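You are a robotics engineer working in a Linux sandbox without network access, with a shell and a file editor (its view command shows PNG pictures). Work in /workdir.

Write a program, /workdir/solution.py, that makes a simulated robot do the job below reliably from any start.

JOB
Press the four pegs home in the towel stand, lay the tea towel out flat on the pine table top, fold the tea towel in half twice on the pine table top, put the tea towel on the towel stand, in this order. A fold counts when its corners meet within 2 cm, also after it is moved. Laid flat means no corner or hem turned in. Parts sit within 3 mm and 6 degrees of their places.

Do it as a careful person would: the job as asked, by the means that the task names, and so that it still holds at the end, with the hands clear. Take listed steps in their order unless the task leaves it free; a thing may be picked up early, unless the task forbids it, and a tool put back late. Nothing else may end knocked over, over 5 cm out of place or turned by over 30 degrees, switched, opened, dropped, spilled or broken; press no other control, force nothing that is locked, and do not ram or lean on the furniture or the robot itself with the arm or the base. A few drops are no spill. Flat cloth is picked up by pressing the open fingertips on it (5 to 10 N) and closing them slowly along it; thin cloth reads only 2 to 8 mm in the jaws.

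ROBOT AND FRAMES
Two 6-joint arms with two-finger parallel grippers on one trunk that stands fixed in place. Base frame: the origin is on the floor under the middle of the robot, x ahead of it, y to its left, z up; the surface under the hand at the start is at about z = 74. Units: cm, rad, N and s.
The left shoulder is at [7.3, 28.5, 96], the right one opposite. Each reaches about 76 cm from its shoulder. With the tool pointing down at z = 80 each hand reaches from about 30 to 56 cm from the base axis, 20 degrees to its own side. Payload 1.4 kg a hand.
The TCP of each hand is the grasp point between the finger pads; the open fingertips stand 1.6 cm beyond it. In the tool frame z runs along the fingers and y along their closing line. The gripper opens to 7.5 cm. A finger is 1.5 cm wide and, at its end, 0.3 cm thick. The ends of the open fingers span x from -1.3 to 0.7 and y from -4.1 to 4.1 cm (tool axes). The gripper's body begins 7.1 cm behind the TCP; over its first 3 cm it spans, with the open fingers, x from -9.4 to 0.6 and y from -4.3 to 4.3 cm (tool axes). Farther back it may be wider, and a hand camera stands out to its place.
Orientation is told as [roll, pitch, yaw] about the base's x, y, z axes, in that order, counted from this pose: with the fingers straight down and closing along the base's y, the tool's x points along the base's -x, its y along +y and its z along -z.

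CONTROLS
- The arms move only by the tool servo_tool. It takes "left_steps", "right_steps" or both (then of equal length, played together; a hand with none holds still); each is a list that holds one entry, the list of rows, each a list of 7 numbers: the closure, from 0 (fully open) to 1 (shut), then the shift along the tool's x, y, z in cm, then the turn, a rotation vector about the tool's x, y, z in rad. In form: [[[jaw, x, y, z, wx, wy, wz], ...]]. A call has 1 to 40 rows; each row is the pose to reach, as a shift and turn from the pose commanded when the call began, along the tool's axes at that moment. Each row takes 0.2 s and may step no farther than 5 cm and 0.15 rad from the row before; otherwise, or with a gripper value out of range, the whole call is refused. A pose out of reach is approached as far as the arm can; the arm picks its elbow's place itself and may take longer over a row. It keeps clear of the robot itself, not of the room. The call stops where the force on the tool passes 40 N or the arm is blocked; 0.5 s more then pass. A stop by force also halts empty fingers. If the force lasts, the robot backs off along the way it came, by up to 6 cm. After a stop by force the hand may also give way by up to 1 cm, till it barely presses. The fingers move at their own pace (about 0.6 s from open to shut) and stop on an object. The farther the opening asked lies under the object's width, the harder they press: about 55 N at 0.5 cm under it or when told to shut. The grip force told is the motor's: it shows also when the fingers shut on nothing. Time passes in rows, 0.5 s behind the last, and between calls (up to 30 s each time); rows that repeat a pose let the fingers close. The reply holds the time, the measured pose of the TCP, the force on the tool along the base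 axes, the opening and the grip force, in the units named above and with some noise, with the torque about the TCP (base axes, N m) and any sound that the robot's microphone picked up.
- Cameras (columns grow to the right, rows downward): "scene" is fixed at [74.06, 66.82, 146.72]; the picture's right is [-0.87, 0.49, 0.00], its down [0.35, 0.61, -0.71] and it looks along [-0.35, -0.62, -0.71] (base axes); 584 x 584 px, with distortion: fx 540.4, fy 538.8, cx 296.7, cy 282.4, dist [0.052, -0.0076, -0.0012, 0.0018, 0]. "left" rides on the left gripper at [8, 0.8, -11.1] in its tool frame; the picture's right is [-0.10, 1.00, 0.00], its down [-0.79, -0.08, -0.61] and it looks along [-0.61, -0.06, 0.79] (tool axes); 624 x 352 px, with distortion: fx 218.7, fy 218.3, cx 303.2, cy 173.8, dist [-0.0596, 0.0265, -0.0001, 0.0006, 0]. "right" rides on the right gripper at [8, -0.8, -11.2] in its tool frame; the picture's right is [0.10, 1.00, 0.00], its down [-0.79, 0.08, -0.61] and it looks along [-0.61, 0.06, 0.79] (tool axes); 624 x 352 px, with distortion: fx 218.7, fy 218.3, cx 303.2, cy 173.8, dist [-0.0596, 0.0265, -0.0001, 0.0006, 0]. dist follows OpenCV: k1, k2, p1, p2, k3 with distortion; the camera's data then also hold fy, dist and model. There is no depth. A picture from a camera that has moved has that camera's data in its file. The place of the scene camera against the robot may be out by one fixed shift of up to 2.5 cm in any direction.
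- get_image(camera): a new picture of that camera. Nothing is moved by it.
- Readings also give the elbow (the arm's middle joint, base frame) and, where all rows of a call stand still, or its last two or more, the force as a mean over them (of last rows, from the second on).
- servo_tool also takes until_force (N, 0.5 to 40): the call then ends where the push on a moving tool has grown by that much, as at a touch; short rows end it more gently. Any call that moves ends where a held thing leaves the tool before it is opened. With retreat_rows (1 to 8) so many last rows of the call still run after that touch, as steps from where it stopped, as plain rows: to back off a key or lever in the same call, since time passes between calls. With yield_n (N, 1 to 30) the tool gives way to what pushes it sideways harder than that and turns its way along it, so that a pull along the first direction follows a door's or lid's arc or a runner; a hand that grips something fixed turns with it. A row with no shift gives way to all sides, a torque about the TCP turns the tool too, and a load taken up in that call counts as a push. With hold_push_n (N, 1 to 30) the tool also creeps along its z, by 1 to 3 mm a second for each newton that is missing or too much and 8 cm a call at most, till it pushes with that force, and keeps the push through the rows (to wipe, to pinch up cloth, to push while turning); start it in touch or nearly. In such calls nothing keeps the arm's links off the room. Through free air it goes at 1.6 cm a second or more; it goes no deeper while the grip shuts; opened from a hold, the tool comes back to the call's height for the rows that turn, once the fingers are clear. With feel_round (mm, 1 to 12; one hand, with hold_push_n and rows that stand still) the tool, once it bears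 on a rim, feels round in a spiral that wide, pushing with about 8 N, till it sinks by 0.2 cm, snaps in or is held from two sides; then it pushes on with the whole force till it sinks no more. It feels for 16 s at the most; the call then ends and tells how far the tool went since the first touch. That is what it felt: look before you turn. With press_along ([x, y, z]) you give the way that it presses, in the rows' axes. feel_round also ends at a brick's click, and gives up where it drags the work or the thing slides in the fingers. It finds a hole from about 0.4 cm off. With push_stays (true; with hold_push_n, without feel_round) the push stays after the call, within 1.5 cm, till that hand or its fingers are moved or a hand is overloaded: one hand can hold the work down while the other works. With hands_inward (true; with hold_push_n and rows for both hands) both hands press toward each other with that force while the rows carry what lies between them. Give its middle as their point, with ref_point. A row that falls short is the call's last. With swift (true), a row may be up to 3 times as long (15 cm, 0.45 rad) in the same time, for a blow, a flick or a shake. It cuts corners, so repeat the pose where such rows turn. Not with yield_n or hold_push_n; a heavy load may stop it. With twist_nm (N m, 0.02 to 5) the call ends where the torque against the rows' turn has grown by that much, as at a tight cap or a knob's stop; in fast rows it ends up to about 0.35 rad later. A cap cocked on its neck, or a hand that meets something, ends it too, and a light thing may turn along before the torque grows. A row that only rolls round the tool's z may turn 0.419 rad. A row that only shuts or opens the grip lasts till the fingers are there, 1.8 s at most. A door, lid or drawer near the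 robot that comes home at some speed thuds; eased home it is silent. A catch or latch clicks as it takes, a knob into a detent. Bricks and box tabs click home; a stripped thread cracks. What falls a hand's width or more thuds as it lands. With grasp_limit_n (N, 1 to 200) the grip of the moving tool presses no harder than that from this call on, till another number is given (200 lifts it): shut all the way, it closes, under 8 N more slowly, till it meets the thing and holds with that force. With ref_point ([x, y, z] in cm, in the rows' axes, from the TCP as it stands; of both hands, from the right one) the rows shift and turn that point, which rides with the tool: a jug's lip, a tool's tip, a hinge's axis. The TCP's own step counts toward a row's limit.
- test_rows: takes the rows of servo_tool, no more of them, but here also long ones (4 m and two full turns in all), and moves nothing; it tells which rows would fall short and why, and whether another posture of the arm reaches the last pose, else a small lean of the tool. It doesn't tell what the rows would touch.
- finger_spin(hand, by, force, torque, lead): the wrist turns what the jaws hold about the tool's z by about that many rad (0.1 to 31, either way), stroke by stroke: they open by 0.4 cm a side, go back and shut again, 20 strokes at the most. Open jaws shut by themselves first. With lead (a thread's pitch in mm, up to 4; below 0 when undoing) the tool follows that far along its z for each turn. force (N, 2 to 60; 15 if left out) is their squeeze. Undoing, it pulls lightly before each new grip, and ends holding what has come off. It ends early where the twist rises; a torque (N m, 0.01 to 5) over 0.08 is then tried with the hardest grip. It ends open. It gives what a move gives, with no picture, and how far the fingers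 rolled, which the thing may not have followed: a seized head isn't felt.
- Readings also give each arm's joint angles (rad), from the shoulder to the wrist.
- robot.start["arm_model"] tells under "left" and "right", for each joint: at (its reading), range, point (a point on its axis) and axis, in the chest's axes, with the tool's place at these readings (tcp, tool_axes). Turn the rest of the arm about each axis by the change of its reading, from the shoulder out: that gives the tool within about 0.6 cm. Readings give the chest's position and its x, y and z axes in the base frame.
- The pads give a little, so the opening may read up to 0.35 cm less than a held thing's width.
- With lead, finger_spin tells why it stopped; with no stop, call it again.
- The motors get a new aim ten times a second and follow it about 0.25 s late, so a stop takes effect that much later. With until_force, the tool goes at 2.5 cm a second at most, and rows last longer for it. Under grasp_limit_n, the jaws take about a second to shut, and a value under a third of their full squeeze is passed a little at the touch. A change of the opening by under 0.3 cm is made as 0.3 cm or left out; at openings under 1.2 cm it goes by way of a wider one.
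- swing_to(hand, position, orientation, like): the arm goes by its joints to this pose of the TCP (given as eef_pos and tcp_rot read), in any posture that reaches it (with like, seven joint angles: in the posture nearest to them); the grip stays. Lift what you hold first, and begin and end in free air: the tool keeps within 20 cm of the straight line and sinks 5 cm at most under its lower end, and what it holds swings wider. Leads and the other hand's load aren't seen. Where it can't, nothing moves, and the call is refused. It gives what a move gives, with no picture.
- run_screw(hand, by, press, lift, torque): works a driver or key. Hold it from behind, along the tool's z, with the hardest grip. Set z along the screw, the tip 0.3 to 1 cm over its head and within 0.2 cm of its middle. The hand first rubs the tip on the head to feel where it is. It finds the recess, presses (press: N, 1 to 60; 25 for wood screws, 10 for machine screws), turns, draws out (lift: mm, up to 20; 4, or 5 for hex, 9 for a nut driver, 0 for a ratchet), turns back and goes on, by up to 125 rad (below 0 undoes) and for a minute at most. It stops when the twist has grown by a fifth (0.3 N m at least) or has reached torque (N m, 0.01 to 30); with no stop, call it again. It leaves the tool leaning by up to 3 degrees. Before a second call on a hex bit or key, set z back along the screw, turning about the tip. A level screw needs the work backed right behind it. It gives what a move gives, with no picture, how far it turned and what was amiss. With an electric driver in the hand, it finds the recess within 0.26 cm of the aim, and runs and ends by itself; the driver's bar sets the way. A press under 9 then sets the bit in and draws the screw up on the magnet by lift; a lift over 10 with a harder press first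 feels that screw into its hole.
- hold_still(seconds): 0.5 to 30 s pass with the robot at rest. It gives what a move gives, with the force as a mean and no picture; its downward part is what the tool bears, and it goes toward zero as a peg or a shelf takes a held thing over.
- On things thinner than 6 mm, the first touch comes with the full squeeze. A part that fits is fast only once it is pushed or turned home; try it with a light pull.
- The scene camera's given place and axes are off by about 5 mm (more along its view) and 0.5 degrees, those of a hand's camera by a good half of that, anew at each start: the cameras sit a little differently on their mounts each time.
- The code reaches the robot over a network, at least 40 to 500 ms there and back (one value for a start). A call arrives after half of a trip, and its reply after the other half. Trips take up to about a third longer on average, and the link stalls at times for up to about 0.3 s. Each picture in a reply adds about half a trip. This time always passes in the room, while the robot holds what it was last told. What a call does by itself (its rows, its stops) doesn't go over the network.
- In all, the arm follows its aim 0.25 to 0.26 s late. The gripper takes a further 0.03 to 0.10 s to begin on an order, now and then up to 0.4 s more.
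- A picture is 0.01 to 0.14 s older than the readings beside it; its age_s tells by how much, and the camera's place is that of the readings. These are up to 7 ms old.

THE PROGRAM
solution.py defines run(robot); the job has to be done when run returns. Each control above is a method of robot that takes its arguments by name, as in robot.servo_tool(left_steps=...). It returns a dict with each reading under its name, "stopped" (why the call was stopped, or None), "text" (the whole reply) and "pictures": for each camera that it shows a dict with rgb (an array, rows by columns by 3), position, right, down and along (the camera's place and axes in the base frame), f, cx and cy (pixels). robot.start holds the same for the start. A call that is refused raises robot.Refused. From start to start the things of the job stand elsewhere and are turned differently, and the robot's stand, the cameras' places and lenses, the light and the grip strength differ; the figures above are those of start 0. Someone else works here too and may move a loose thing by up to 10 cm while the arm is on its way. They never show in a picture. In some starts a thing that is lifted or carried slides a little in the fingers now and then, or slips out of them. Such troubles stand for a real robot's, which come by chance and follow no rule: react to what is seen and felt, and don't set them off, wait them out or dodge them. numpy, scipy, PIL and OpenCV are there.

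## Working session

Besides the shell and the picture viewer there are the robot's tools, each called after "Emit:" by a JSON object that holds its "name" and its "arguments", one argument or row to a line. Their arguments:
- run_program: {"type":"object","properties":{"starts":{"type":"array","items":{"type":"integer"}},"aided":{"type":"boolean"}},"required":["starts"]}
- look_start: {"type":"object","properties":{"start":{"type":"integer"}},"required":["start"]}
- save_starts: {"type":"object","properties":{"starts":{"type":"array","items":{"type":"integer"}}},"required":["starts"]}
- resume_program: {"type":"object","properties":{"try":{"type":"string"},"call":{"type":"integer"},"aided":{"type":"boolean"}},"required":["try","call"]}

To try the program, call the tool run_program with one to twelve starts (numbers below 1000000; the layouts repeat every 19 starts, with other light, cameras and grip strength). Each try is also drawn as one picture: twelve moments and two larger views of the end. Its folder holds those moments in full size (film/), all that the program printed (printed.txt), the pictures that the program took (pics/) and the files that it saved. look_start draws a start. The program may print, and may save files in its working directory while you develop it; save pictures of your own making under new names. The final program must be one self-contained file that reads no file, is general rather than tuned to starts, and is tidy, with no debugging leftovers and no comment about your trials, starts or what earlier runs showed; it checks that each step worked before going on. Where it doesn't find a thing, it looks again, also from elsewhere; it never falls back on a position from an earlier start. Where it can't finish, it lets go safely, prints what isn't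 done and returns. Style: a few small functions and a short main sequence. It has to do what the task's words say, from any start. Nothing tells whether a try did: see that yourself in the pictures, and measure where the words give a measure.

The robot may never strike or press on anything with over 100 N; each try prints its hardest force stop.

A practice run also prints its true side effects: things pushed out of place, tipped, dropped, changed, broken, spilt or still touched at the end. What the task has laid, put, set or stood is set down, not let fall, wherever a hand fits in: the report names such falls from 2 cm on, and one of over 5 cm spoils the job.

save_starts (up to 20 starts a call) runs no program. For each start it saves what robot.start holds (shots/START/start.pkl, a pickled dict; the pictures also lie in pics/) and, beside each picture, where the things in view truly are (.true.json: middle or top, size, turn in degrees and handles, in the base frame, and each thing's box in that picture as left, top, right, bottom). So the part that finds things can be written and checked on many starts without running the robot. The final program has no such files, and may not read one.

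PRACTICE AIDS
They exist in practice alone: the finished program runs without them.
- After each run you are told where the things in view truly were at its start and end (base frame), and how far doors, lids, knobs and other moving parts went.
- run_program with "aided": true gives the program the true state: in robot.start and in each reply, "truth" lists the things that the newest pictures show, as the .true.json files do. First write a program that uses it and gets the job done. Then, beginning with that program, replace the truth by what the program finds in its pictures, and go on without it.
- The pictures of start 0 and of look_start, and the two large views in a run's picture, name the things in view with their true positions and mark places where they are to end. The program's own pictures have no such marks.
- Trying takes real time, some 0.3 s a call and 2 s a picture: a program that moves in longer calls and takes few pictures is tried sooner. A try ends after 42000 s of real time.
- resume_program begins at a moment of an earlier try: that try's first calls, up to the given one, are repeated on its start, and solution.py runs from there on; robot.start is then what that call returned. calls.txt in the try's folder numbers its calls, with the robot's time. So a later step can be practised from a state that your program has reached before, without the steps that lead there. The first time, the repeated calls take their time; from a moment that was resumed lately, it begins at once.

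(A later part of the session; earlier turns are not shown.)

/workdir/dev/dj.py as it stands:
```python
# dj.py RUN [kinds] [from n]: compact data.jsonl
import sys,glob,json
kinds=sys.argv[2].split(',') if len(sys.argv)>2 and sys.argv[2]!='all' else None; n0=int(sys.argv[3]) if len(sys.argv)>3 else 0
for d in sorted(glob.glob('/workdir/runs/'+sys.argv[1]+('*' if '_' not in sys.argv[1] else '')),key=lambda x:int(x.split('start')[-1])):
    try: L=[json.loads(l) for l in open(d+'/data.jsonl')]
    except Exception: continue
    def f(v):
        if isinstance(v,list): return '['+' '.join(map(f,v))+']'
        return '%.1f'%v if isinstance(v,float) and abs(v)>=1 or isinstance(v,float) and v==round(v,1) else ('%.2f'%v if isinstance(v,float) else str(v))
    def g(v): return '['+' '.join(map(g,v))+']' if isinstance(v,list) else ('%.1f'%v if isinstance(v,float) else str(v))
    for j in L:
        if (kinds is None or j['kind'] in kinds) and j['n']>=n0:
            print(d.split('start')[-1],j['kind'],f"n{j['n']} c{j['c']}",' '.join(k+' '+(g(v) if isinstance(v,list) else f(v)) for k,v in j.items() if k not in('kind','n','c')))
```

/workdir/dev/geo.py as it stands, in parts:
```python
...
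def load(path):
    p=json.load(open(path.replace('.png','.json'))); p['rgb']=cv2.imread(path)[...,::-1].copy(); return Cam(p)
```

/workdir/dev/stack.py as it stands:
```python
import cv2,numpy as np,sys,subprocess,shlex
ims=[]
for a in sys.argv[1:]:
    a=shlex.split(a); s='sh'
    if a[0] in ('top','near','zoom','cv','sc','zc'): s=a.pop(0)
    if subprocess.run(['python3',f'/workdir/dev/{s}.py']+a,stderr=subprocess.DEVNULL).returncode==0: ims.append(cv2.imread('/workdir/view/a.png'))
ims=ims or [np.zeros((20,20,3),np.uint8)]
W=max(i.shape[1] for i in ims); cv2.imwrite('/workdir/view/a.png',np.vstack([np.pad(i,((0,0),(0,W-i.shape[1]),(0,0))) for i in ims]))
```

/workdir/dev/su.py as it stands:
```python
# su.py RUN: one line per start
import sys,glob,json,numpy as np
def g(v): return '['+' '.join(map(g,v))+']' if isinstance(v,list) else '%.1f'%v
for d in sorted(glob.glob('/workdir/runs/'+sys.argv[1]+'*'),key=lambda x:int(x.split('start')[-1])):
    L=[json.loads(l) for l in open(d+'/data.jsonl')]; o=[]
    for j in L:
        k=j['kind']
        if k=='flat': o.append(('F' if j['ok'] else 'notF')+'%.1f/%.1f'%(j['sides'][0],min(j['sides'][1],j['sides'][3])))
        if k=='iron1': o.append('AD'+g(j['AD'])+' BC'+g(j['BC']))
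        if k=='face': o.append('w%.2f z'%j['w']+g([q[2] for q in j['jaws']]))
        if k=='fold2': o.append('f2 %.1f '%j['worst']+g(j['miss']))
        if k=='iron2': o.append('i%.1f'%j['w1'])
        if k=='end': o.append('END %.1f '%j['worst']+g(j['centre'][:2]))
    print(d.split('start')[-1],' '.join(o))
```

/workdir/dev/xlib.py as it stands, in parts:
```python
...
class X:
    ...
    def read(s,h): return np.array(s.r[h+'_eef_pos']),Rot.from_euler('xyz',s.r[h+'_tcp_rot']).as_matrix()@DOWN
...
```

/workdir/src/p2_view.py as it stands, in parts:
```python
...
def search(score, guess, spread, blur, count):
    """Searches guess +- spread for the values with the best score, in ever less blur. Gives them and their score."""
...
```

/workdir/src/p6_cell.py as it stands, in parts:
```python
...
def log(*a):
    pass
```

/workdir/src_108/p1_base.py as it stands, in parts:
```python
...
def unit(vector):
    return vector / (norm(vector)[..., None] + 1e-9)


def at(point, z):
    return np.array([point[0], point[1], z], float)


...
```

Emit:
{"name": "run_program", "arguments": {
  "starts": [132,133,134,135,136,137,138,139,140,141,142,143],
  "aided": true
}}

```text
start 132: the program ran to its end; ended at 1132 s after 655 calls; force stops 0; side effects: none; picture: runs/114_start132/film.png
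truly, at the start (base frame, cm): towel stand middle [51.1, 36.0, 74.8], turned -68.0 degrees; pine peg middle [37.5, -20.9, 77.4], turned -89.0 degrees; pine peg middle [37.6, -26.1, 77.4], turned -89.0 degrees; pine peg middle [37.7, -31.3, 77.4], turned -89.0 degrees; pine peg middle [37.8, -36.5, 77.4], turned -89.0 degrees; tea towel middle [58.4, -30.1, 75.2], its own corners [[44.1, -16.2, 74.1], [46.0, -40.5, 74.1], [71.2, -42.8, 74.1], [70.9, -19.5, 74.1]], 48% lying open; pine table top top [69.5, 40.0, 74.0], turned -90.0 degrees; towel stand top [51.1, 36.0, 75.7], turned -68.0 degrees; peg tray middle [37.7, -28.7, 74.6], turned -89.0 degrees
truly, at the end (base frame, cm): towel stand middle [50.7, 35.8, 74.8], turned -68.0 degrees; pine peg middle [57.5, 51.7, 77.5], turned 2.0 degrees; pine peg middle [34.8, 42.6, 77.5], turned 7.0 degrees; pine peg middle [66.6, 29.0, 77.5], turned -2.0 degrees; pine peg middle [43.8, 20.0, 77.6], turned -5.0 degrees; tea towel middle [51.8, 34.7, 76.6], its own corners [[41.3, 30.6, 76.2], [41.4, 30.4, 75.8], [41.2, 30.4, 76.0], [41.2, 31.7, 76.1]], 24% lying open; pine table top top [69.5, 40.0, 74.0], turned -90.0 degrees; towel stand top [50.7, 35.8, 75.7], turned -68.0 degrees; peg tray middle [37.7, -28.8, 74.6], turned -89.0 degrees
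real s 2217

start 133: the program ran to its end; ended at 986 s after 610 calls; force stops 0; side effects: none; picture: runs/114_start133/film.png
truly, at the start (base frame, cm): towel stand middle [47.8, 27.0, 74.8], turned -93.0 degrees; pine peg middle [35.9, -19.9, 77.4], turned -88.0 degrees; pine peg middle [36.2, -25.0, 77.4], turned -88.0 degrees; pine peg middle [36.4, -30.2, 77.4], turned -88.0 degrees; pine peg middle [36.6, -35.4, 77.4], turned -88.0 degrees; tea towel middle [58.4, -30.1, 75.2], its own corners [[44.1, -16.2, 74.1], [46.0, -40.5, 74.1], [71.2, -42.8, 74.1], [70.9, -19.5, 74.1]], 48% lying open; pine table top top [69.5, 40.0, 74.0], turned -90.0 degrees; towel stand top [47.8, 27.0, 75.7], turned -93.0 degrees; peg tray middle [36.3, -27.6, 74.6], turned -88.0 degrees
truly, at the end (base frame, cm): towel stand middle [47.8, 27.1, 74.8], turned -93.0 degrees; pine peg middle [59.3, 14.2, 77.5], turned -37.0 degrees; pine peg middle [60.7, 38.5, 77.5], turned -8.0 degrees; pine peg middle [36.4, 40.0, 77.5], turned 14.0 degrees; pine peg middle [34.9, 15.7, 77.5], turned -20.0 degrees; tea towel middle [47.5, 26.9, 76.6], its own corners [[36.3, 26.8, 76.2], [36.2, 28.5, 75.8], [36.1, 27.7, 75.9], [36.8, 28.6, 76.1]], 22% lying open; pine table top top [69.5, 40.0, 74.0], turned -90.0 degrees; towel stand top [47.8, 27.1, 75.7], turned -93.0 degrees; peg tray middle [36.3, -27.7, 74.6], turned -87.0 degrees
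real s 1992

start 134: the program ran to its end; ended at 1009 s after 631 calls; force stops 0; side effects: none; picture: runs/114_start134/film.png
truly, at the start (base frame, cm): towel stand middle [51.6, 34.0, 74.8], turned -111.0 degrees; pine peg middle [37.6, -23.8, 77.4], turned -94.0 degrees; pine peg middle [37.2, -29.0, 77.4], turned -94.0 degrees; pine peg middle [36.9, -34.2, 77.4], turned -94.0 degrees; pine peg middle [36.5, -39.4, 77.4], turned -94.0 degrees; tea towel middle [58.4, -30.1, 75.2], its own corners [[44.1, -16.2, 74.1], [46.0, -40.5, 74.1], [71.2, -42.8, 74.1], [70.9, -19.5, 74.1]], 48% lying open; pine table top top [69.5, 40.0, 74.0], turned -90.0 degrees; towel stand top [51.6, 34.0, 75.7], turned -111.0 degrees; peg tray middle [37.1, -31.6, 74.6], turned -94.0 degrees
truly, at the end (base frame, cm): towel stand middle [51.1, 33.9, 74.8], turned -111.0 degrees; pine peg middle [44.1, 49.7, 77.5], turned 6.0 degrees; pine peg middle [66.9, 41.0, 77.5], turned -4.0 degrees; pine peg middle [35.4, 26.8, 77.5], turned -9.0 degrees; pine peg middle [58.2, 18.2, 77.5], turned -1.0 degrees; tea towel middle [51.4, 33.3, 76.5], its own corners [[39.3, 32.8, 76.3], [40.1, 32.7, 75.9], [39.9, 32.8, 76.1], [40.1, 34.5, 76.3]], 25% lying open; pine table top top [69.5, 40.0, 74.0], turned -90.0 degrees; towel stand top [51.1, 33.9, 75.7], turned -111.0 degrees; peg tray middle [37.0, -31.6, 74.6], turned -94.0 degrees
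real s 1998

start 135: the program ran to its end; ended at 958 s after 658 calls; force stops 1, the hardest at 40 N; side effects: none; picture: runs/114_start135/film.png
truly, at the start (base frame, cm): towel stand middle [49.7, 41.4, 74.8], turned -82.0 degrees; pine peg middle [37.3, -19.6, 77.4], turned -95.0 degrees; pine peg middle [36.9, -24.8, 77.4], turned -95.0 degrees; pine peg middle [36.5, -30.0, 77.4], turned -95.0 degrees; pine peg middle [36.0, -35.2, 77.4], turned -95.0 degrees; tea towel middle [58.4, -30.1, 75.2], its own corners [[44.1, -16.2, 74.1], [46.0, -40.5, 74.1], [71.2, -42.8, 74.1], [70.9, -19.5, 74.1]], 48% lying open; pine table top top [69.5, 40.0, 74.0], turned -90.0 degrees; towel stand top [49.7, 41.4, 75.7], turned -82.0 degrees; peg tray middle [36.7, -27.4, 74.6], turned -95.0 degrees
truly, at the end (base frame, cm): towel stand middle [49.6, 41.4, 74.8], turned -82.0 degrees; pine peg middle [63.3, 30.9, 77.5], turned -29.0 degrees; pine peg middle [60.0, 55.1, 77.5], turned 5.0 degrees; pine peg middle [35.8, 51.8, 77.5], turned 22.0 degrees; pine peg middle [39.1, 27.6, 77.5], turned -7.0 degrees; tea towel middle [50.8, 41.0, 76.3], its own corners [[39.6, 37.1, 76.2], [38.5, 36.9, 75.8], [38.6, 37.6, 76.0], [40.0, 38.2, 76.1]], 28% lying open; pine table top top [69.5, 40.0, 74.0], turned -90.0 degrees; towel stand top [49.6, 41.4, 75.7], turned -82.0 degrees; peg tray middle [36.7, -27.4, 74.6], turned -94.0 degrees
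real s 1952

start 136: the program ran to its end; ended at 461 s after 375 calls; force stops 0; side effects: none; picture: runs/114_start136/film.png
truly, at the start (base frame, cm): towel stand middle [51.1, 34.1, 74.8], turned -65.0 degrees; pine peg middle [35.9, -23.4, 77.4], turned -89.0 degrees; pine peg middle [36.0, -28.6, 77.4], turned -89.0 degrees; pine peg middle [36.1, -33.8, 77.4], turned -89.0 degrees; pine peg middle [36.2, -39.0, 77.4], turned -89.0 degrees; tea towel middle [58.4, -30.1, 75.2], its own corners [[44.1, -16.2, 74.1], [46.0, -40.5, 74.1], [71.2, -42.8, 74.1], [70.9, -19.5, 74.1]], 48% lying open; pine table top top [69.5, 40.0, 74.0], turned -90.0 degrees; towel stand top [51.1, 34.1, 75.7], turned -65.0 degrees; peg tray middle [36.0, -31.2, 74.6], turned -89.0 degrees
truly, at the end (base frame, cm): towel stand middle [50.9, 34.0, 74.8], turned -66.0 degrees; pine peg middle [56.9, 50.2, 77.5], turned 2.0 degrees; pine peg middle [33.1, -29.4, 75.8], turned -86.0 degrees; pine peg middle [34.7, 40.1, 77.5], turned 19.0 degrees; pine peg middle [67.0, 28.0, 77.5], turned 9.0 degrees; tea towel middle [58.4, -30.1, 75.2], its own corners [[44.1, -16.2, 74.1], [46.0, -40.5, 74.1], [71.2, -42.8, 74.1], [70.9, -19.5, 74.1]], 48% lying open; pine table top top [69.5, 40.0, 74.0], turned -90.0 degrees; towel stand top [50.9, 34.0, 75.7], turned -66.0 degrees; peg tray middle [36.1, -31.1, 74.6], turned -89.0 degrees
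Stopped because a peg could not be brought into its hole. Not done: press the four pegs home; lay the towel out flat; fold it in half; fold it in half again; put it on the stand.
real s 495

start 137: the program ran to its end; ended at 803 s after 637 calls; force stops 0; side effects: none; picture: runs/114_start137/film.png
truly, at the start (base frame, cm): towel stand middle [52.1, 24.2, 74.8], turned -116.0 degrees; pine peg middle [36.4, -20.9, 77.4], turned -86.0 degrees; pine peg middle [36.8, -26.1, 77.4], turned -86.0 degrees; pine peg middle [37.2, -31.3, 77.4], turned -86.0 degrees; pine peg middle [37.5, -36.5, 77.4], turned -86.0 degrees; tea towel middle [58.4, -30.1, 75.2], its own corners [[44.1, -16.2, 74.1], [46.0, -40.5, 74.1], [71.2, -42.8, 74.1], [70.9, -19.5, 74.1]], 48% lying open; pine table top top [69.5, 40.0, 74.0], turned -90.0 degrees; towel stand top [52.1, 24.2, 75.7], turned -116.0 degrees; peg tray middle [37.0, -28.7, 74.6], turned -86.0 degrees
truly, at the end (base frame, cm): towel stand middle [52.1, 24.2, 74.8], turned -116.0 degrees; pine peg middle [68.4, 29.8, 77.5], turned -19.0 degrees; pine peg middle [46.4, 40.5, 77.5], turned 5.0 degrees; pine peg middle [35.8, 18.6, 77.5], turned -21.0 degrees; pine peg middle [57.7, 7.8, 77.5], turned -14.0 degrees; tea towel middle [53.3, 24.2, 76.3], its own corners [[41.2, 26.3, 76.3], [40.8, 25.5, 75.8], [40.9, 25.8, 75.9], [42.2, 27.5, 76.1]], 27% lying open; pine table top top [69.5, 40.0, 74.0], turned -90.0 degrees; towel stand top [52.1, 24.2, 75.7], turned -116.0 degrees; peg tray middle [37.0, -28.7, 74.6], turned -86.0 degrees
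real s 1728

start 138: the program ran to its end; ended at 924 s after 651 calls; force stops 0; side effects: none; picture: runs/114_start138/film.png
truly, at the start (base frame, cm): towel stand middle [49.5, 34.2, 74.8], turned -69.0 degrees; pine peg middle [38.3, -23.5, 77.4], turned -93.0 degrees; pine peg middle [38.0, -28.7, 77.4], turned -93.0 degrees; pine peg middle [37.7, -33.9, 77.4], turned -93.0 degrees; pine peg middle [37.4, -39.1, 77.4], turned -93.0 degrees; tea towel middle [58.4, -30.1, 75.2], its own corners [[44.1, -16.2, 74.1], [46.0, -40.5, 74.1], [71.2, -42.8, 74.1], [70.9, -19.5, 74.1]], 48% lying open; pine table top top [69.5, 40.0, 74.0], turned -90.0 degrees; towel stand top [49.5, 34.2, 75.7], turned -69.0 degrees; peg tray middle [37.8, -31.3, 74.6], turned -93.0 degrees
truly, at the end (base frame, cm): towel stand middle [49.3, 34.2, 74.8], turned -69.0 degrees; pine peg middle [33.5, 41.2, 77.5], turned 1.0 degrees; pine peg middle [56.3, 50.0, 77.5], turned 12.0 degrees; pine peg middle [65.1, 27.3, 77.5], turned -8.0 degrees; pine peg middle [42.3, 18.6, 77.5], turned -7.0 degrees; tea towel middle [50.5, 34.9, 76.3], its own corners [[39.7, 28.7, 76.2], [39.7, 28.9, 75.8], [39.5, 29.5, 75.9], [39.7, 30.1, 76.1]], 27% lying open; pine table top top [69.5, 40.0, 74.0], turned -90.0 degrees; towel stand top [49.3, 34.2, 75.7], turned -69.0 degrees; peg tray middle [37.8, -31.3, 74.6], turned -93.0 degrees
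real s 1880

start 139: the program ran to its end; ended at 869 s after 627 calls; force stops 0; side effects: none; picture: runs/114_start139/film.png
truly, at the start (base frame, cm): towel stand middle [50.0, 33.9, 74.8], turned -97.0 degrees; pine peg middle [35.8, -19.5, 77.4], turned -89.0 degrees; pine peg middle [35.9, -24.7, 77.4], turned -89.0 degrees; pine peg middle [36.0, -29.9, 77.4], turned -89.0 degrees; pine peg middle [36.0, -35.1, 77.4], turned -89.0 degrees; tea towel middle [58.4, -30.1, 75.2], its own corners [[44.1, -16.2, 74.1], [46.0, -40.5, 74.1], [71.2, -42.8, 74.1], [70.9, -19.5, 74.1]], 48% lying open; pine table top top [69.5, 40.0, 74.0], turned -90.0 degrees; towel stand top [50.0, 33.9, 75.7], turned -97.0 degrees; peg tray middle [35.9, -27.3, 74.6], turned -89.0 degrees
truly, at the end (base frame, cm): towel stand middle [50.0, 33.9, 74.8], turned -97.0 degrees; pine peg middle [60.7, 20.4, 77.5], turned -27.0 degrees; pine peg middle [63.5, 44.6, 77.5], turned -4.0 degrees; pine peg middle [39.3, 47.4, 77.5], turned 14.0 degrees; pine peg middle [36.4, 23.2, 77.5], turned 0.0 degrees; tea towel middle [51.4, 33.7, 76.6], its own corners [[40.1, 32.6, 76.2], [39.7, 32.8, 75.8], [39.6, 33.5, 75.9], [40.7, 33.2, 76.1]], 23% lying open; pine table top top [69.5, 40.0, 74.0], turned -90.0 degrees; towel stand top [50.0, 33.9, 75.7], turned -97.0 degrees; peg tray middle [35.9, -27.3, 74.6], turned -89.0 degrees
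real s 1766

start 140: the program ran to its end; ended at 913 s after 630 calls; force stops 0; side effects: none; picture: runs/114_start140/film.png
truly, at the start (base frame, cm): towel stand middle [48.9, 41.0, 74.8], turned -74.0 degrees; pine peg middle [37.4, -23.5, 77.4], turned -94.0 degrees; pine peg middle [37.1, -28.7, 77.4], turned -94.0 degrees; pine peg middle [36.8, -33.9, 77.4], turned -94.0 degrees; pine peg middle [36.5, -39.1, 77.4], turned -94.0 degrees; tea towel middle [58.4, -30.1, 75.2], its own corners [[44.1, -16.2, 74.1], [46.0, -40.5, 74.1], [71.2, -42.8, 74.1], [70.9, -19.5, 74.1]], 48% lying open; pine table top top [69.5, 40.0, 74.0], turned -90.0 degrees; towel stand top [48.9, 41.0, 75.7], turned -74.0 degrees; peg tray middle [37.0, -31.3, 74.6], turned -94.0 degrees
truly, at the end (base frame, cm): towel stand middle [48.8, 40.9, 74.8], turned -74.0 degrees; pine peg middle [33.7, 49.2, 77.5], turned 14.0 degrees; pine peg middle [57.1, 56.0, 77.5], turned 13.0 degrees; pine peg middle [63.9, 32.6, 77.5], turned -1.0 degrees; pine peg middle [40.4, 25.8, 77.5], turned 1.0 degrees; tea towel middle [50.1, 41.5, 76.5], its own corners [[38.3, 37.1, 75.9], [38.3, 38.7, 75.8], [38.8, 39.5, 76.0], [38.6, 38.7, 76.0]], 25% lying open; pine table top top [69.5, 40.0, 74.0], turned -90.0 degrees; towel stand top [48.8, 40.9, 75.7], turned -74.0 degrees; peg tray middle [37.0, -31.3, 74.6], turned -94.0 degrees
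real s 1888

start 141: the program ran to its end; ended at 611 s after 481 calls; force stops 1, the hardest at 40 N; side effects: none; picture: runs/114_start141/film.png
truly, at the start (base frame, cm): towel stand middle [50.2, 30.3, 74.8], turned -72.0 degrees; pine peg middle [37.4, -20.1, 77.4], turned -91.0 degrees; pine peg middle [37.3, -25.3, 77.4], turned -91.0 degrees; pine peg middle [37.3, -30.5, 77.4], turned -91.0 degrees; pine peg middle [37.2, -35.7, 77.4], turned -91.0 degrees; tea towel middle [58.4, -30.1, 75.2], its own corners [[44.1, -16.2, 74.1], [46.0, -40.5, 74.1], [71.2, -42.8, 74.1], [70.9, -19.5, 74.1]], 48% lying open; pine table top top [69.5, 40.0, 74.0], turned -90.0 degrees; towel stand top [50.2, 30.3, 75.7], turned -72.0 degrees; peg tray middle [37.3, -27.9, 74.6], turned -91.0 degrees
truly, at the end (base frame, cm): towel stand middle [50.0, 30.2, 74.8], turned -73.0 degrees; pine peg middle [34.7, 38.2, 77.5], turned -9.0 degrees; pine peg middle [58.0, 45.5, 77.5], turned -5.0 degrees; pine peg middle [65.3, 22.2, 77.5], turned -17.0 degrees; pine peg middle [41.9, 14.9, 77.5], turned -17.0 degrees; tea towel middle [64.5, -12.4, 74.2], its own corners [[39.9, -3.9, 74.1], [52.2, -34.5, 74.6], [76.5, -23.0, 74.1], [77.2, 9.3, 74.1]], 91% lying open; pine table top top [69.5, 40.0, 74.0], turned -90.0 degrees; towel stand top [50.0, 30.2, 75.7], turned -73.0 degrees; peg tray middle [37.3, -27.9, 74.6], turned -91.0 degrees
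Stopped because stopped in row 3 (right hand): the arm was blocked; the commanded pose is now the measured one. Not done: fold it in half; fold it in half again; put it on the stand.
real s 1177

start 142: the program ran to its end; ended at 778 s after 617 calls; force stops 0; side effects: none; picture: runs/114_start142/film.png
truly, at the start (base frame, cm): towel stand middle [50.0, 35.6, 74.8], turned -95.0 degrees; pine peg middle [37.8, -24.1, 77.4], turned -89.0 degrees; pine peg middle [37.9, -29.3, 77.4], turned -89.0 degrees; pine peg middle [38.0, -34.5, 77.4], turned -89.0 degrees; pine peg middle [38.1, -39.7, 77.4], turned -89.0 degrees; tea towel middle [58.4, -30.1, 75.2], its own corners [[44.1, -16.2, 74.1], [46.0, -40.5, 74.1], [71.2, -42.8, 74.1], [70.9, -19.5, 74.1]], 48% lying open; pine table top top [69.5, 40.0, 74.0], turned -90.0 degrees; towel stand top [50.0, 35.6, 75.7], turned -95.0 degrees; peg tray middle [37.9, -31.9, 74.6], turned -89.0 degrees
truly, at the end (base frame, cm): towel stand middle [49.7, 35.5, 74.8], turned -95.0 degrees; pine peg middle [62.8, 46.6, 77.5], turned -4.0 degrees; pine peg middle [38.5, 48.7, 77.6], turned 18.0 degrees; pine peg middle [60.8, 22.3, 77.5], turned -5.0 degrees; pine peg middle [36.5, 24.3, 77.5], turned -2.0 degrees; tea towel middle [50.0, 35.5, 76.4], its own corners [[38.0, 33.0, 76.3], [38.3, 32.7, 75.8], [37.9, 33.4, 75.9], [38.4, 33.2, 76.1]], 26% lying open; pine table top top [69.5, 40.0, 74.0], turned -90.0 degrees; towel stand top [49.7, 35.5, 75.7], turned -95.0 degrees; peg tray middle [37.9, -31.9, 74.6], turned -89.0 degrees
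real s 1635

start 143: the program ran to its end; ended at 1030 s after 620 calls; force stops 0; side effects: none; picture: runs/114_start143/film.png
truly, at the start (base frame, cm): towel stand middle [51.4, 29.5, 74.8], turned -75.0 degrees; pine peg middle [36.8, -19.6, 77.4], turned -87.0 degrees; pine peg middle [37.1, -24.8, 77.4], turned -87.0 degrees; pine peg middle [37.3, -30.0, 77.4], turned -87.0 degrees; pine peg middle [37.6, -35.2, 77.4], turned -87.0 degrees; tea towel middle [58.4, -30.1, 75.2], its own corners [[44.1, -16.2, 74.1], [46.0, -40.5, 74.1], [71.2, -42.8, 74.1], [70.9, -19.5, 74.1]], 48% lying open; pine table top top [69.5, 40.0, 74.0], turned -90.0 degrees; towel stand top [51.4, 29.5, 75.7], turned -75.0 degrees; peg tray middle [37.2, -27.4, 74.6], turned -87.0 degrees
truly, at the end (base frame, cm): towel stand middle [51.4, 29.4, 74.8], turned -75.0 degrees; pine peg middle [66.4, 20.9, 77.5], turned -30.0 degrees; pine peg middle [60.0, 44.4, 77.5], turned -1.0 degrees; pine peg middle [36.4, 38.0, 77.5], turned 12.0 degrees; pine peg middle [42.8, 14.5, 77.6], turned -14.0 degrees; tea towel middle [53.0, 29.8, 76.5], its own corners [[42.0, 26.9, 76.3], [42.1, 26.4, 75.8], [41.1, 25.8, 76.0], [42.0, 27.0, 76.1]], 26% lying open; pine table top top [69.5, 40.0, 74.0], turned -90.0 degrees; towel stand top [51.4, 29.4, 75.7], turned -75.0 degrees; peg tray middle [37.2, -27.4, 74.6], turned -87.0 degrees
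real s 2086
```

```bash
cd /workdir; python3 dev/su.py 114; grep -H "RETRY\|GAVE\|Error\|!! .*\(stopped\|reach\|thud\)" runs/114*/log.txt | grep -v "RETRY test" | cut -c15-200; grep -h "hypothesis" runs/114*/log.txt | awk '{printf "%s ", $NF} END {print ""}'
```

```text
132 w0.18 z[-1.8] w0.18 z[-1.0] F33.5/39.6 w0.18 z[-1.6] w0.19 z[-1.5] AD[-0.2 -0.3 0.3] BC[1.0 0.1 0.4] w0.26 z[-2.4 -2.2] f2 1.2 [[-0.2 0.2 0.3] [0.1 0.1 -0.1] [-0.1 -0.1 0.1] [-0.4 1.0 0.2]] i1.1 w0.40 z[-2.4 -1.4 -1.9 -2.0] i1.4 END 1.4 [1.1 -0.9]
133 w0.15 z[-1.8] w0.15 z[-1.7] F33.3/39.5 w0.15 z[-1.3] w0.19 z[-1.5] AD[-1.4 -1.5 0.0] BC[1.1 -0.6 0.5] w0.27 z[-1.5 -1.9] f2 2.0 [[1.0 -1.1 0.5] [-0.3 0.3 -0.1] [0.3 -0.3 0.1] [0.0 0.2 0.3]] i1.7 w0.38 z[-2.5 -2.1 -2.2 -2.4] i1.9 END 1.9 [-0.2 -0.3]
134 w0.17 z[-1.9] w0.17 z[-1.1] F33.5/39.6 w0.18 z[-1.0] w0.19 z[-1.4] AD[-1.3 -0.6 0.1] BC[1.1 -0.1 0.5] w0.23 z[-2.5 -1.9] f2 1.9 [[-0.1 -0.1 0.2] [-0.1 0.1 -0.1] [0.1 -0.1 0.1] [-0.7 1.6 0.3]] i1.9 w0.41 z[-3.5 -0.7 -2.3 -2.8] i1.9 END 1.9 [0.0 -0.8]
135 w0.18 z[-2.3] w0.18 z[-1.3] F33.5/39.8 w0.16 z[-1.7] w0.18 z[-1.6] AD[-0.2 0.1 0.1] BC[-0.2 0.3 0.6] w0.26 z[-2.3 -1.6] f2 1.8 [[0.8 0.3 0.4] [0.1 -0.3 -0.1] [-0.1 0.3 0.1] [0.8 1.3 0.3]] i1.8 w0.42 z[-2.8 -2.5 -2.9 -1.8] i2.0 END 2.0 [1.3 -0.5]
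136 
137 w0.18 z[-2.1] w0.18 z[-0.9] F33.7/39.6 w0.16 z[-1.7] w0.18 z[-1.7] AD[0.6 -0.3 0.2] BC[-0.4 0.4 0.4] w0.25 z[-2.0 -1.9] f2 1.9 [[-0.0 0.4 0.5] [0.1 -0.0 -0.1] [-0.1 0.0 0.1] [-0.6 1.8 0.2]] i1.9 w0.41 z[-2.3 -1.6 -1.9 -1.7] i2.5 END 2.5 [1.1 -0.0]
138 w0.18 z[-2.0] w0.18 z[-0.9] F33.4/39.5 w0.18 z[-1.5] w0.18 z[-1.6] AD[0.4 0.0 0.1] BC[0.2 0.4 0.3] w0.26 z[-2.7 -2.0] f2 1.1 [[0.2 -0.3 0.3] [0.2 -0.2 -0.1] [-0.2 0.2 0.1] [-0.1 0.8 0.2]] i1.1 w0.42 z[-2.6 -1.7 -1.9 -1.9] i1.4 END 1.4 [0.7 0.8]
139 w0.15 z[-1.6] w0.17 z[-1.0] F33.5/39.5 w0.15 z[-1.3] w0.19 z[-1.3] AD[-0.5 0.2 0.3] BC[0.7 0.4 1.3] w0.23 z[-2.7 -1.9] f2 0.8 [[-0.0 -0.3 0.3] [0.3 -0.2 -0.1] [-0.3 0.2 0.1] [0.2 0.4 0.2]] i0.7 w0.42 z[-2.5 -1.5 -2.1 -1.8] i1.2 END 1.2 [1.0 0.3]
140 w0.16 z[-1.9] w0.16 z[-0.9] F33.5/39.5 w0.16 z[-1.5] w0.20 z[-1.7] AD[0.6 0.0 0.2] BC[-1.1 1.1 0.2] w0.26 z[-2.1 -1.8] f2 1.7 [[0.4 -1.2 0.4] [0.1 -0.4 -0.1] [-0.1 0.4 0.1] [0.1 -0.2 0.4]] i2.3 w0.34 z[-3.2 -1.9 -1.8 -2.5] i2.5 END 2.5 [0.7 0.5]
141 w0.16 z[-1.7] w0.18 z[-1.2] F33.7/39.2 w0.16 z[-1.4] w0.20 z[-1.8]
142 w0.15 z[-2.3] w0.15 z[-1.1] F33.5/39.2 w0.19 z[-1.8] w0.19 z[-1.4] AD[-0.3 -0.3 0.1] BC[0.4 0.1 0.2] w0.25 z[-2.2 -1.6] f2 0.6 [[0.2 -0.1 0.5] [0.1 -0.2 -0.1] [-0.1 0.2 0.1] [0.3 0.3 0.2]] i0.5 w0.40 z[-2.6 -1.4 -2.3 -2.2] i0.8 END 0.8 [0.2 -0.2]
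143 w0.17 z[-1.7] w0.19 z[-1.2] F33.4/39.2 w0.17 z[-1.3] w0.18 z[-1.8] AD[0.2 -0.3 0.3] BC[0.8 0.2 0.3] w0.26 z[-2.0 -2.0] f2 1.4 [[0.2 0.9 0.4] [0.1 0.5 -0.1] [-0.1 -0.5 0.1] [0.1 1.0 0.2]] i1.5 w0.38 z[-2.0 -1.0 -2.5 -1.9] i1.5 END 1.5 [1.1 0.3]
135/log.txt: 282.9 c194 p51   !! servo_tool snap stopped in row 8 (left hand): the force on the tool passed its limit at 40 N (the readings are from after the stop); the commanded pose i
135/log.txt: 803.6 c559 p137   !! servo_tool None stopped in row 4 (left hand): the held thing left the tool; the commanded pose is now the measured one
136/log.txt: 128.3 c101 p29 RETRY the peg is not in the fingers
136/log.txt: 226.5 c181 p48 RETRY the peg is not in the fingers
136/log.txt: 329.1 c263 p68 RETRY the peg is not in the fingers
136/log.txt: 358.6 c288 p74 RETRY the peg is not in the fingers
136/log.txt: 385.6 c311 p79 RETRY the peg is not in the fingers
136/log.txt: 416.8 c338 p85 RETRY the peg is not in the fingers
136/log.txt: 446.4 c363 p91 RETRY the peg is not in the fingers
136/log.txt: 454.6 c369 p91 GAVE UP a peg could not be brought into its hole
139/log.txt: 718.8 c525 p133   !! servo_tool None stopped in row 4 (left hand): the held thing left the tool; the commanded pose is now the measured one
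140/log.txt: 665.3 c471 p120   !! right hand out of reach, approached as far as the arm can row 1 (row 1: the arm can't take that pose from this posture; short by 0.0 cm and 0.052 rad)
141/log.txt: 569.6 c457 p117   !! right hand out of reach, approached as far as the arm can row 1 (row 1: the arm can't take that pose from this posture; short by 0.5 cm and 0.0 rad)
141/log.txt: 570.6 c458 p117   !! right hand out of reach, approached as far as the arm can row 2 (row 2: the arm is stretched; short by 1.3 cm and 0.035 rad)
141/log.txt: 571.4 c459 p117   !! right hand out of reach, approached as far as the arm can row 1 (row 1: the arm is stretched; short by 2.1 cm and 0.07 rad)
141/log.txt: 576.4 c465 p119   !! servo_tool None stopped in row 3 (right hand): the arm was blocked; the commanded pose is now the measured one
141/log.txt: 578.1 c466 p119   !! servo_tool None stopped in row 3 (right hand): the arm was blocked; the commanded pose is now the measured one
141/log.txt: 578.1 c466 p119 GAVE UP stopped in row 3 (right hand): the arm was blocked; the commanded pose is now the measured one
141/log.txt: 579.1 c467 p119   !! servo_tool None stopped in row 2 (right hand): the force on the tool passed its limit at 40 N (the readings are from after the stop); the commanded pose
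141/log.txt: 596.1 c472 p119   !! servo_tool None stopped in row 6 (right hand): the arm was blocked; the commanded pose is now the measured one
0.59 0.26 0.37 0.31 0.44 0.21 0.55 0.24 0.43 0.28 0.53 0.24 0.39 0.26 0.56 0.24 0.54 0.27 0.6 0.27 0.58 0.28 0.51 0.27 
```

```bash
cd /workdir; grep "peg seen\|RETRY\|changed" runs/114_start136/log.txt | cut -c1-150 | head -40; echo; tail -22 runs/114_start141/log.txt | cut -c1-190; python3 dev/dj.py 114_start141 corner,release 108
```

```text
  36.6 c28 p10 peg seen 0.59 0.09 5 [true [35.9, -23.4, 77.4] tilt 0 inhand [0.5, -0.4, 5.0] tohole ]
  51.5 c38 p11 RETRY test
  59.0 c46 p13   changed [40.1, -3.8, 75.0] 0.44
  74.7 c59 p18 peg seen 0.82 -0.19 26 [true [39.9, -4.4, 77.0] tilt 0 inhand [2.7, 0.1, 4.6] tohole ]
 119.9 c96 p29 peg seen 1.96 -0.03 5 [true [36.0, -28.6, 77.4] tilt 0 inhand [0.2, -0.3, 5.3] tohole ]
 128.3 c101 p29 RETRY the peg is not in the fingers
 136.2 c109 p31   changed [61.3, 27.0, 75.0] 0.02
 136.2 c109 p31   changed [40.9, 24.2, 75.0] 0.02
 136.2 c109 p31   changed [46.1, 35.0, 75.0] 0.02
 146.6 c119 p34 peg seen 0.29 0.06 5 [true [36.1, -33.8, 77.4] tilt 0 inhand [0.2, -0.4, 5.4] tohole ]
 170.7 c136 p37 peg seen 0.57 -0.45 10 [true [39.9, -4.3, 77.0] tilt 0 inhand [0.8, -0.1, 5.3] tohole ]
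 218.8 c177 p48 peg seen -2.02 -1.42 5 [true [32.8, -29.7, 75.9] tilt 78 inhand [-1.3, -0.1, 6.7] tohole ]
 226.5 c181 p48 RETRY the peg is not in the fingers
 234.5 c189 p50   changed [43.7, 26.2, 75.0] 0.01
 234.5 c189 p50   changed [65.7, 26.2, 75.0] 0.01
 234.5 c189 p50   changed [59.7, 25.8, 75.0] 0.01
 247.6 c202 p54 peg seen 0.2 0.01 5 [true [36.2, -38.9, 77.4] tilt 0 inhand [-0.2, -0.2, 5.1] tohole ]
 271.2 c218 p57 peg seen 1.34 -0.5 38 [true [40.1, -4.4, 77.0] tilt 0 inhand [3.0, -0.1, 3.7] tohole ]
 320.8 c259 p68 peg seen 0.67 -0.32 5 [true [32.8, -29.3, 75.9] tilt 78 inhand [15.3, 4.8, 5.4] tohole ]
 329.1 c263 p68 RETRY the peg is not in the fingers
 337.3 c271 p70   changed [60.1, 23.0, 75.0] 0.03
 337.3 c271 p70   changed [61.7, 29.4, 75.0] 0.02
 337.3 c271 p70   changed [30.5, 11.0, 75.0] 0.01
 350.4 c284 p74 peg seen 0.43 -0.25 5 [true [32.8, -29.3, 75.9] tilt 78 inhand [15.7, 4.8, 5.4] tohole ]
 358.6 c288 p74 RETRY the peg is not in the fingers
 366.5 c296 p76   changed [30.5, 11.0, 75.0] 0.02
 366.5 c296 p76   changed [65.7, 38.2, 75.0] 0.01
 366.5 c296 p76   changed [40.9, 26.2, 75.0] 0.01
 376.7 c306 p79 peg seen -2.46 -1.07 5 [true [32.8, -29.3, 75.9] tilt 78 inhand [0.5, -0.4, 6.5] tohole ]
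 385.6 c311 p79 RETRY the peg is not in the fingers
 393.6 c319 p81   changed [59.7, 25.4, 75.0] 0.03
 393.6 c319 p81   changed [65.7, 34.2, 75.0] 0.02
 393.6 c319 p81   changed [65.7, 22.6, 75.0] 0.02
 406.7 c332 p85 peg seen 0.63 -0.21 5 [true [33.1, -29.4, 75.8] tilt 78 inhand [15.4, 4.5, 5.5] tohole ]
 416.8 c338 p85 RETRY the peg is not in the fingers
 425.1 c346 p87   changed [60.9, 23.4, 75.0] 0.04
 425.1 c346 p87   changed [61.7, 32.6, 75.0] 0.02
 425.1 c346 p87   changed [65.7, 27.4, 75.0] 0.02
 438.2 c359 p91 peg seen 0.81 -0.19 5 [true [33.1, -29.4, 75.8] tilt 78 inhand [15.2, 4.7, 5.4] tohole ]
 446.4 c363 p91 RETRY the peg is not in the fingers

 289.1 c233 p63    fit [0.36, -0.01, -0.11, -0.01, 1.5] 1.32
 289.1 c233 p63 peck [0.01, -0.02, 0.0] foot [0.08, -0.25, -0.54] hole [0.09, -0.27, -0.54] land [-0.14, 0.13, -0.56] 1.66 [true [42.0, 14.9, 78.5] tilt 1 inhand [-0.2, 0.2, 1.0] tohole [-0.
 292.0 c235 p63 press 13 -0.97 -0.76
 293.6 c236 p63   !! servo_tool snap None
 295.0 c237 p63 press 22 -1.53 -1.12
 299.1 c241 p64 DONE [true [41.9, 14.9, 77.5] tilt 1 inhand [0.8, 0.2, 7.7] tohole [-0.03, 0.0]]
 315.8 c253 p68 room [29.32, -8.56, 74.0] [48.0, -44.96, 74.0]
 356.6 c285 p77 edge grip right 2.12 55.93 60
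 398.4 c322 p87 edge grip left 1.88 -33.79 0
 481.9 c384 p102 edge grip right 1.76 64.29 60
 525.6 c423 p112 edge grip left 1.81 -25.36 0
 563.4 c451 p117 close look True -3.0 -0.57
 569.6 c457 p117   !! right hand out of reach, approached as far as the arm can row 1 (row 1: the arm can't take that pose from this posture; short by 0.5 cm and 0.0 rad)
 570.6 c458 p117   !! right hand out of reach, approached as far as the arm can row 2 (row 2: the arm is stretched; short by 1.3 cm and 0.035 rad)
 571.4 c459 p117   !! right hand out of reach, approached as far as the arm can row 1 (row 1: the arm is stretched; short by 2.1 cm and 0.07 rad)
 574.6 c464 p119 lag right [2.03, -1.24, 0.0]
 574.6 c464 p119 lag left [-3.21, 4.35, 0.0]
 576.4 c465 p119   !! servo_tool None stopped in row 3 (right hand): the arm was blocked; the commanded pose is now the measured one
 578.1 c466 p119   !! servo_tool None stopped in row 3 (right hand): the arm was blocked; the commanded pose is now the measured one
 578.1 c466 p119 GAVE UP stopped in row 3 (right hand): the arm was blocked; the commanded pose is now the measured one
 579.1 c467 p119   !! servo_tool None stopped in row 2 (right hand): the force on the tool passed its limit at 40 N (the readings are from after the stop); the commanded pose is now the meas
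 596.1 c472 p119   !! servo_tool None stopped in row 6 (right hand): the arm was blocked; the commanded pose is now the measured one
141 corner n109 c412 which A inward -35 found [30.9 -3.0] true [[-0.4 0.3 0.1]]
141 corner n112 c423 which A inward -28 found [27.5 -3.1] true [[-0.2 0.5 -0.1]]
141 corner n115 c446 which D inward 25 found [30.4 -8.7] true [[0.2 0.5 0.1]]
141 corner n116 c448 which C inward 115 found [60.9 -21.5] true [[-0.2 -0.6 0.1]]
141 corner n117 c451 which BC inward 112 found [60.2 -24.5] true [[5.0 -2.0 3.7] [0.5 -0.5 0.1]]
141 release n118 c462 side right which BC jaws [[-1.4 0.2 -1.2] [3.9 -3.0 -1.6]] at [[0.2 -0.8 3.4] [-4.9 0.3 0.1]] h 1.8 miss [-0.8 -0.9 -0.0] t 69 lean 37
141 release n119 c464 side left which AD jaws [[0.2 0.4 -1.6] [1.1 -2.9 0.6]] at [[-0.7 0.4 3.9] [-2.2 -0.1 0.1]] h 2.4 miss [1.3 -2.0 0.6] t 3 lean 36
```

```bash
cd /workdir; grep -h "close look\|room" runs/114*/log.txt | awk '{$1="";$2="";$3=""; printf "%s |", $0; if (NR%3==0) print ""}' | cut -c1-170; cat > dev/tr.py <<'EOF'
exec(open('/workdir/dev/dv.py').read())
import re
E=[]
for run in sys.argv[1:]:
  for d in sorted(glob.glob(f'/workdir/runs/{run}_start*')):
    r=d.split('/')[-1]; F=pickle.load(open(d+'/fits.pk','rb')); last={}
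    for n,o,m,x in F:
        if len(x)==3 and x[2]>70: last[n]=(m,x)
    for l in open(d+'/log.txt'):
        q=re.search(r' p(\d+) peg seen \S+ \S+ (\d+) \[true (\[.*?\]) tilt 0',l)
        if not q: continue
        n=int(q[1]); c=np.array(eval(q[3])); right=c[1]<-12
        if not right or not all(k in last for k in (n-2,n-1,n)): continue
        out=unit(at(c-[6,-30,0],0)); e=[(last[k][1]-c)@out for k in (n-2,n-1,n)]; E.append(e+[last[k][0] for k in (n-2,n-1,n)])
        if abs(e[2]-0.3)>0.6 or abs(e[0])>1.1: print(r,n,np.array(E[-1]))
E=np.array(E); print(len(E),'mean',E.mean(0),'std',E.std(0)); print(np.corrcoef(E[:,:3].T)); m=np.median(E[:,:3],1); print('median',m.mean(),m.std(),m.min(),m.max())
EOF
python3 dev/tr.py 106 107 108 114; python3 dev/stack.py "114_start136 27,28,29 300 fit" "114_start141 117,118,119 330 full"
```

```text
   room [29.35, -7.5, 74.0] [48.0, -45.18, 74.0] |   close look True -0.58 -0.29 |   close look True 0.29 0.34 |
   room [29.56, -9.72, 74.0] [48.0, -45.01, 74.0] |   close look True -1.15 -0.23 |   close look True -0.04 0.46 |
   room [29.19, -7.5, 74.0] [48.0, -45.36, 74.0] |   close look True -1.43 -0.23 |   close look True -0.1 0.72 |
   room [29.16, -7.5, 74.0] [48.0, -44.99, 74.0] |   close look True -0.62 -0.17 |   close look True -0.2 0.25 |
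   room [29.8, -8.88, 74.0] [48.0, -45.05, 74.0] |   close look True -0.05 -0.02 |   close look True -0.29 0.56 |
   room [29.62, -7.5, 74.0] [48.0, -45.2, 74.0] |   close look True 0.11 -0.22 |   close look True 0.12 0.11 |
   room [29.91, -7.5, 74.0] [48.0, -45.4, 74.0] |   close look True -2.27 -0.64 |   close look True -0.24 0.53 |
   room [29.19, -7.5, 74.0] [48.0, -44.96, 74.0] |   close look True -0.93 -0.17 |   close look True 0.26 0.65 |
   room [29.32, -8.56, 74.0] [48.0, -44.96, 74.0] |   close look True -3.0 -0.57 |   room [29.03, -7.5, 74.0] [48.0, -44.75, 74.0] |
   close look True -1.39 0.23 |   close look True -0.05 0.28 |   room [29.77, -8.22, 74.0] [48.0, -45.29, 74.0] |
   close look True -0.73 0.04 |   close look True -0.12 0.22 |
106_start102 9 [-0.63 -0.38 -0.33  0.98  0.85  0.77]
106_start102 22 [-0.59 -0.4  -0.48  0.98  0.85  0.69]
106_start102 35 [-0.51 -0.64 -0.49  0.94  0.82  0.74]
106_start102 49 [-0.73 -0.6  -0.54  0.94  0.83  0.79]
106_start106 9 [-0.68 -0.45 -0.66  0.98  0.64  0.46]
106_start106 24 [-0.59 -0.66 -0.62  0.96  0.64  0.47]
106_start106 37 [-0.98 -0.57 -0.61  0.93  0.7   0.54]
106_start106 51 [-0.52 -0.53 -0.51  0.96  0.66  0.55]
107_start107 9 [-0.56 -0.35 -0.31  0.99  0.75  0.63]
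107_start107 36 [-0.44 -0.49 -0.45  0.98  0.79  0.71]
107_start107 50 [-0.59 -0.49 -0.54  0.97  0.82  0.74]
107_start109 49 [-0.53 -0.43 -0.33  0.96  0.87  0.83]
107_start111 49 [-0.34 -0.26 -0.33  0.95  0.87  0.78]
107_start115 50 [-0.69 -0.53 -0.55  0.92  0.81  0.77]
107_start129 9 [-0.93 -0.63 -0.58  0.98  0.67  0.57]
107_start129 22 [-0.68 -0.74 -0.62  0.98  0.7   0.6 ]
107_start129 35 [-1.03 -0.64 -0.52  0.89  0.75  0.68]
107_start129 49 [-0.62 -0.9  -0.73  0.94  0.73  0.66]
108_start121 22 [-0.54 -0.35 -0.36  0.92  0.68  0.66]
108_start121 35 [-0.26 -0.6  -0.44  0.97  0.69  0.66]
108_start121 49 [-0.28 -0.72 -0.62  0.94  0.75  0.71]
108_start125 9 [-0.78 -0.47 -0.5   0.99  0.71  0.52]
108_start125 42 [-0.88 -0.41 -0.49  0.97  0.74  0.58]
108_start125 57 [-0.69 -0.42 -0.49  0.97  0.73  0.64]
108_start125 73 [-0.7  -0.4  -0.37  0.95  0.74  0.67]
108_start127 35 [-0.8  -0.21 -0.54  0.88  0.66  0.55]
108_start127 49 [-0.48 -0.52 -0.35  0.94  0.7   0.63]
114_start135 30 [-0.54 -0.37 -0.3   0.97  0.64  0.54]
114_start136 29 [-0.25  0.11  1.71  0.99  0.79  0.57]
114_start139 10 [-0.86 -0.42 -0.47  0.99  0.82  0.66]
114_start139 28 [-0.72 -0.58 -0.59  0.96  0.78  0.61]
114_start139 41 [-0.84 -0.3  -0.4   0.97  0.88  0.73]
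114_start139 55 [-0.78 -0.7  -0.66  0.98  0.8   0.7 ]
114_start140 10 [-0.43 -0.38 -0.36  0.99  0.77  0.68]
114_start140 28 [-0.54 -0.3  -0.36  0.96  0.78  0.7 ]
114_start140 41 [-0.29 -0.51 -0.38  0.97  0.77  0.74]
114_start140 55 [-0.6  -0.59 -0.51  0.97  0.83  0.8 ]
114_start141 10 [-0.92 -0.37 -0.39  0.99  0.88  0.75]
114_start141 28 [-1.   -0.43 -0.51  0.98  0.91  0.75]
114_start141 55 [-1.03 -0.94 -0.83  0.97  0.75  0.75]
190 mean [-0.31 -0.05 -0.03  0.96  0.8   0.73] std [0.28 0.31 0.32 0.04 0.1  0.1 ]
[[1.   0.77 0.73]
 [0.77 1.   0.86]
 [0.73 0.86 1.  ]]
median -0.07046600604672926 0.29099113398896087 -0.9407550675721906 0.530123282795399
```

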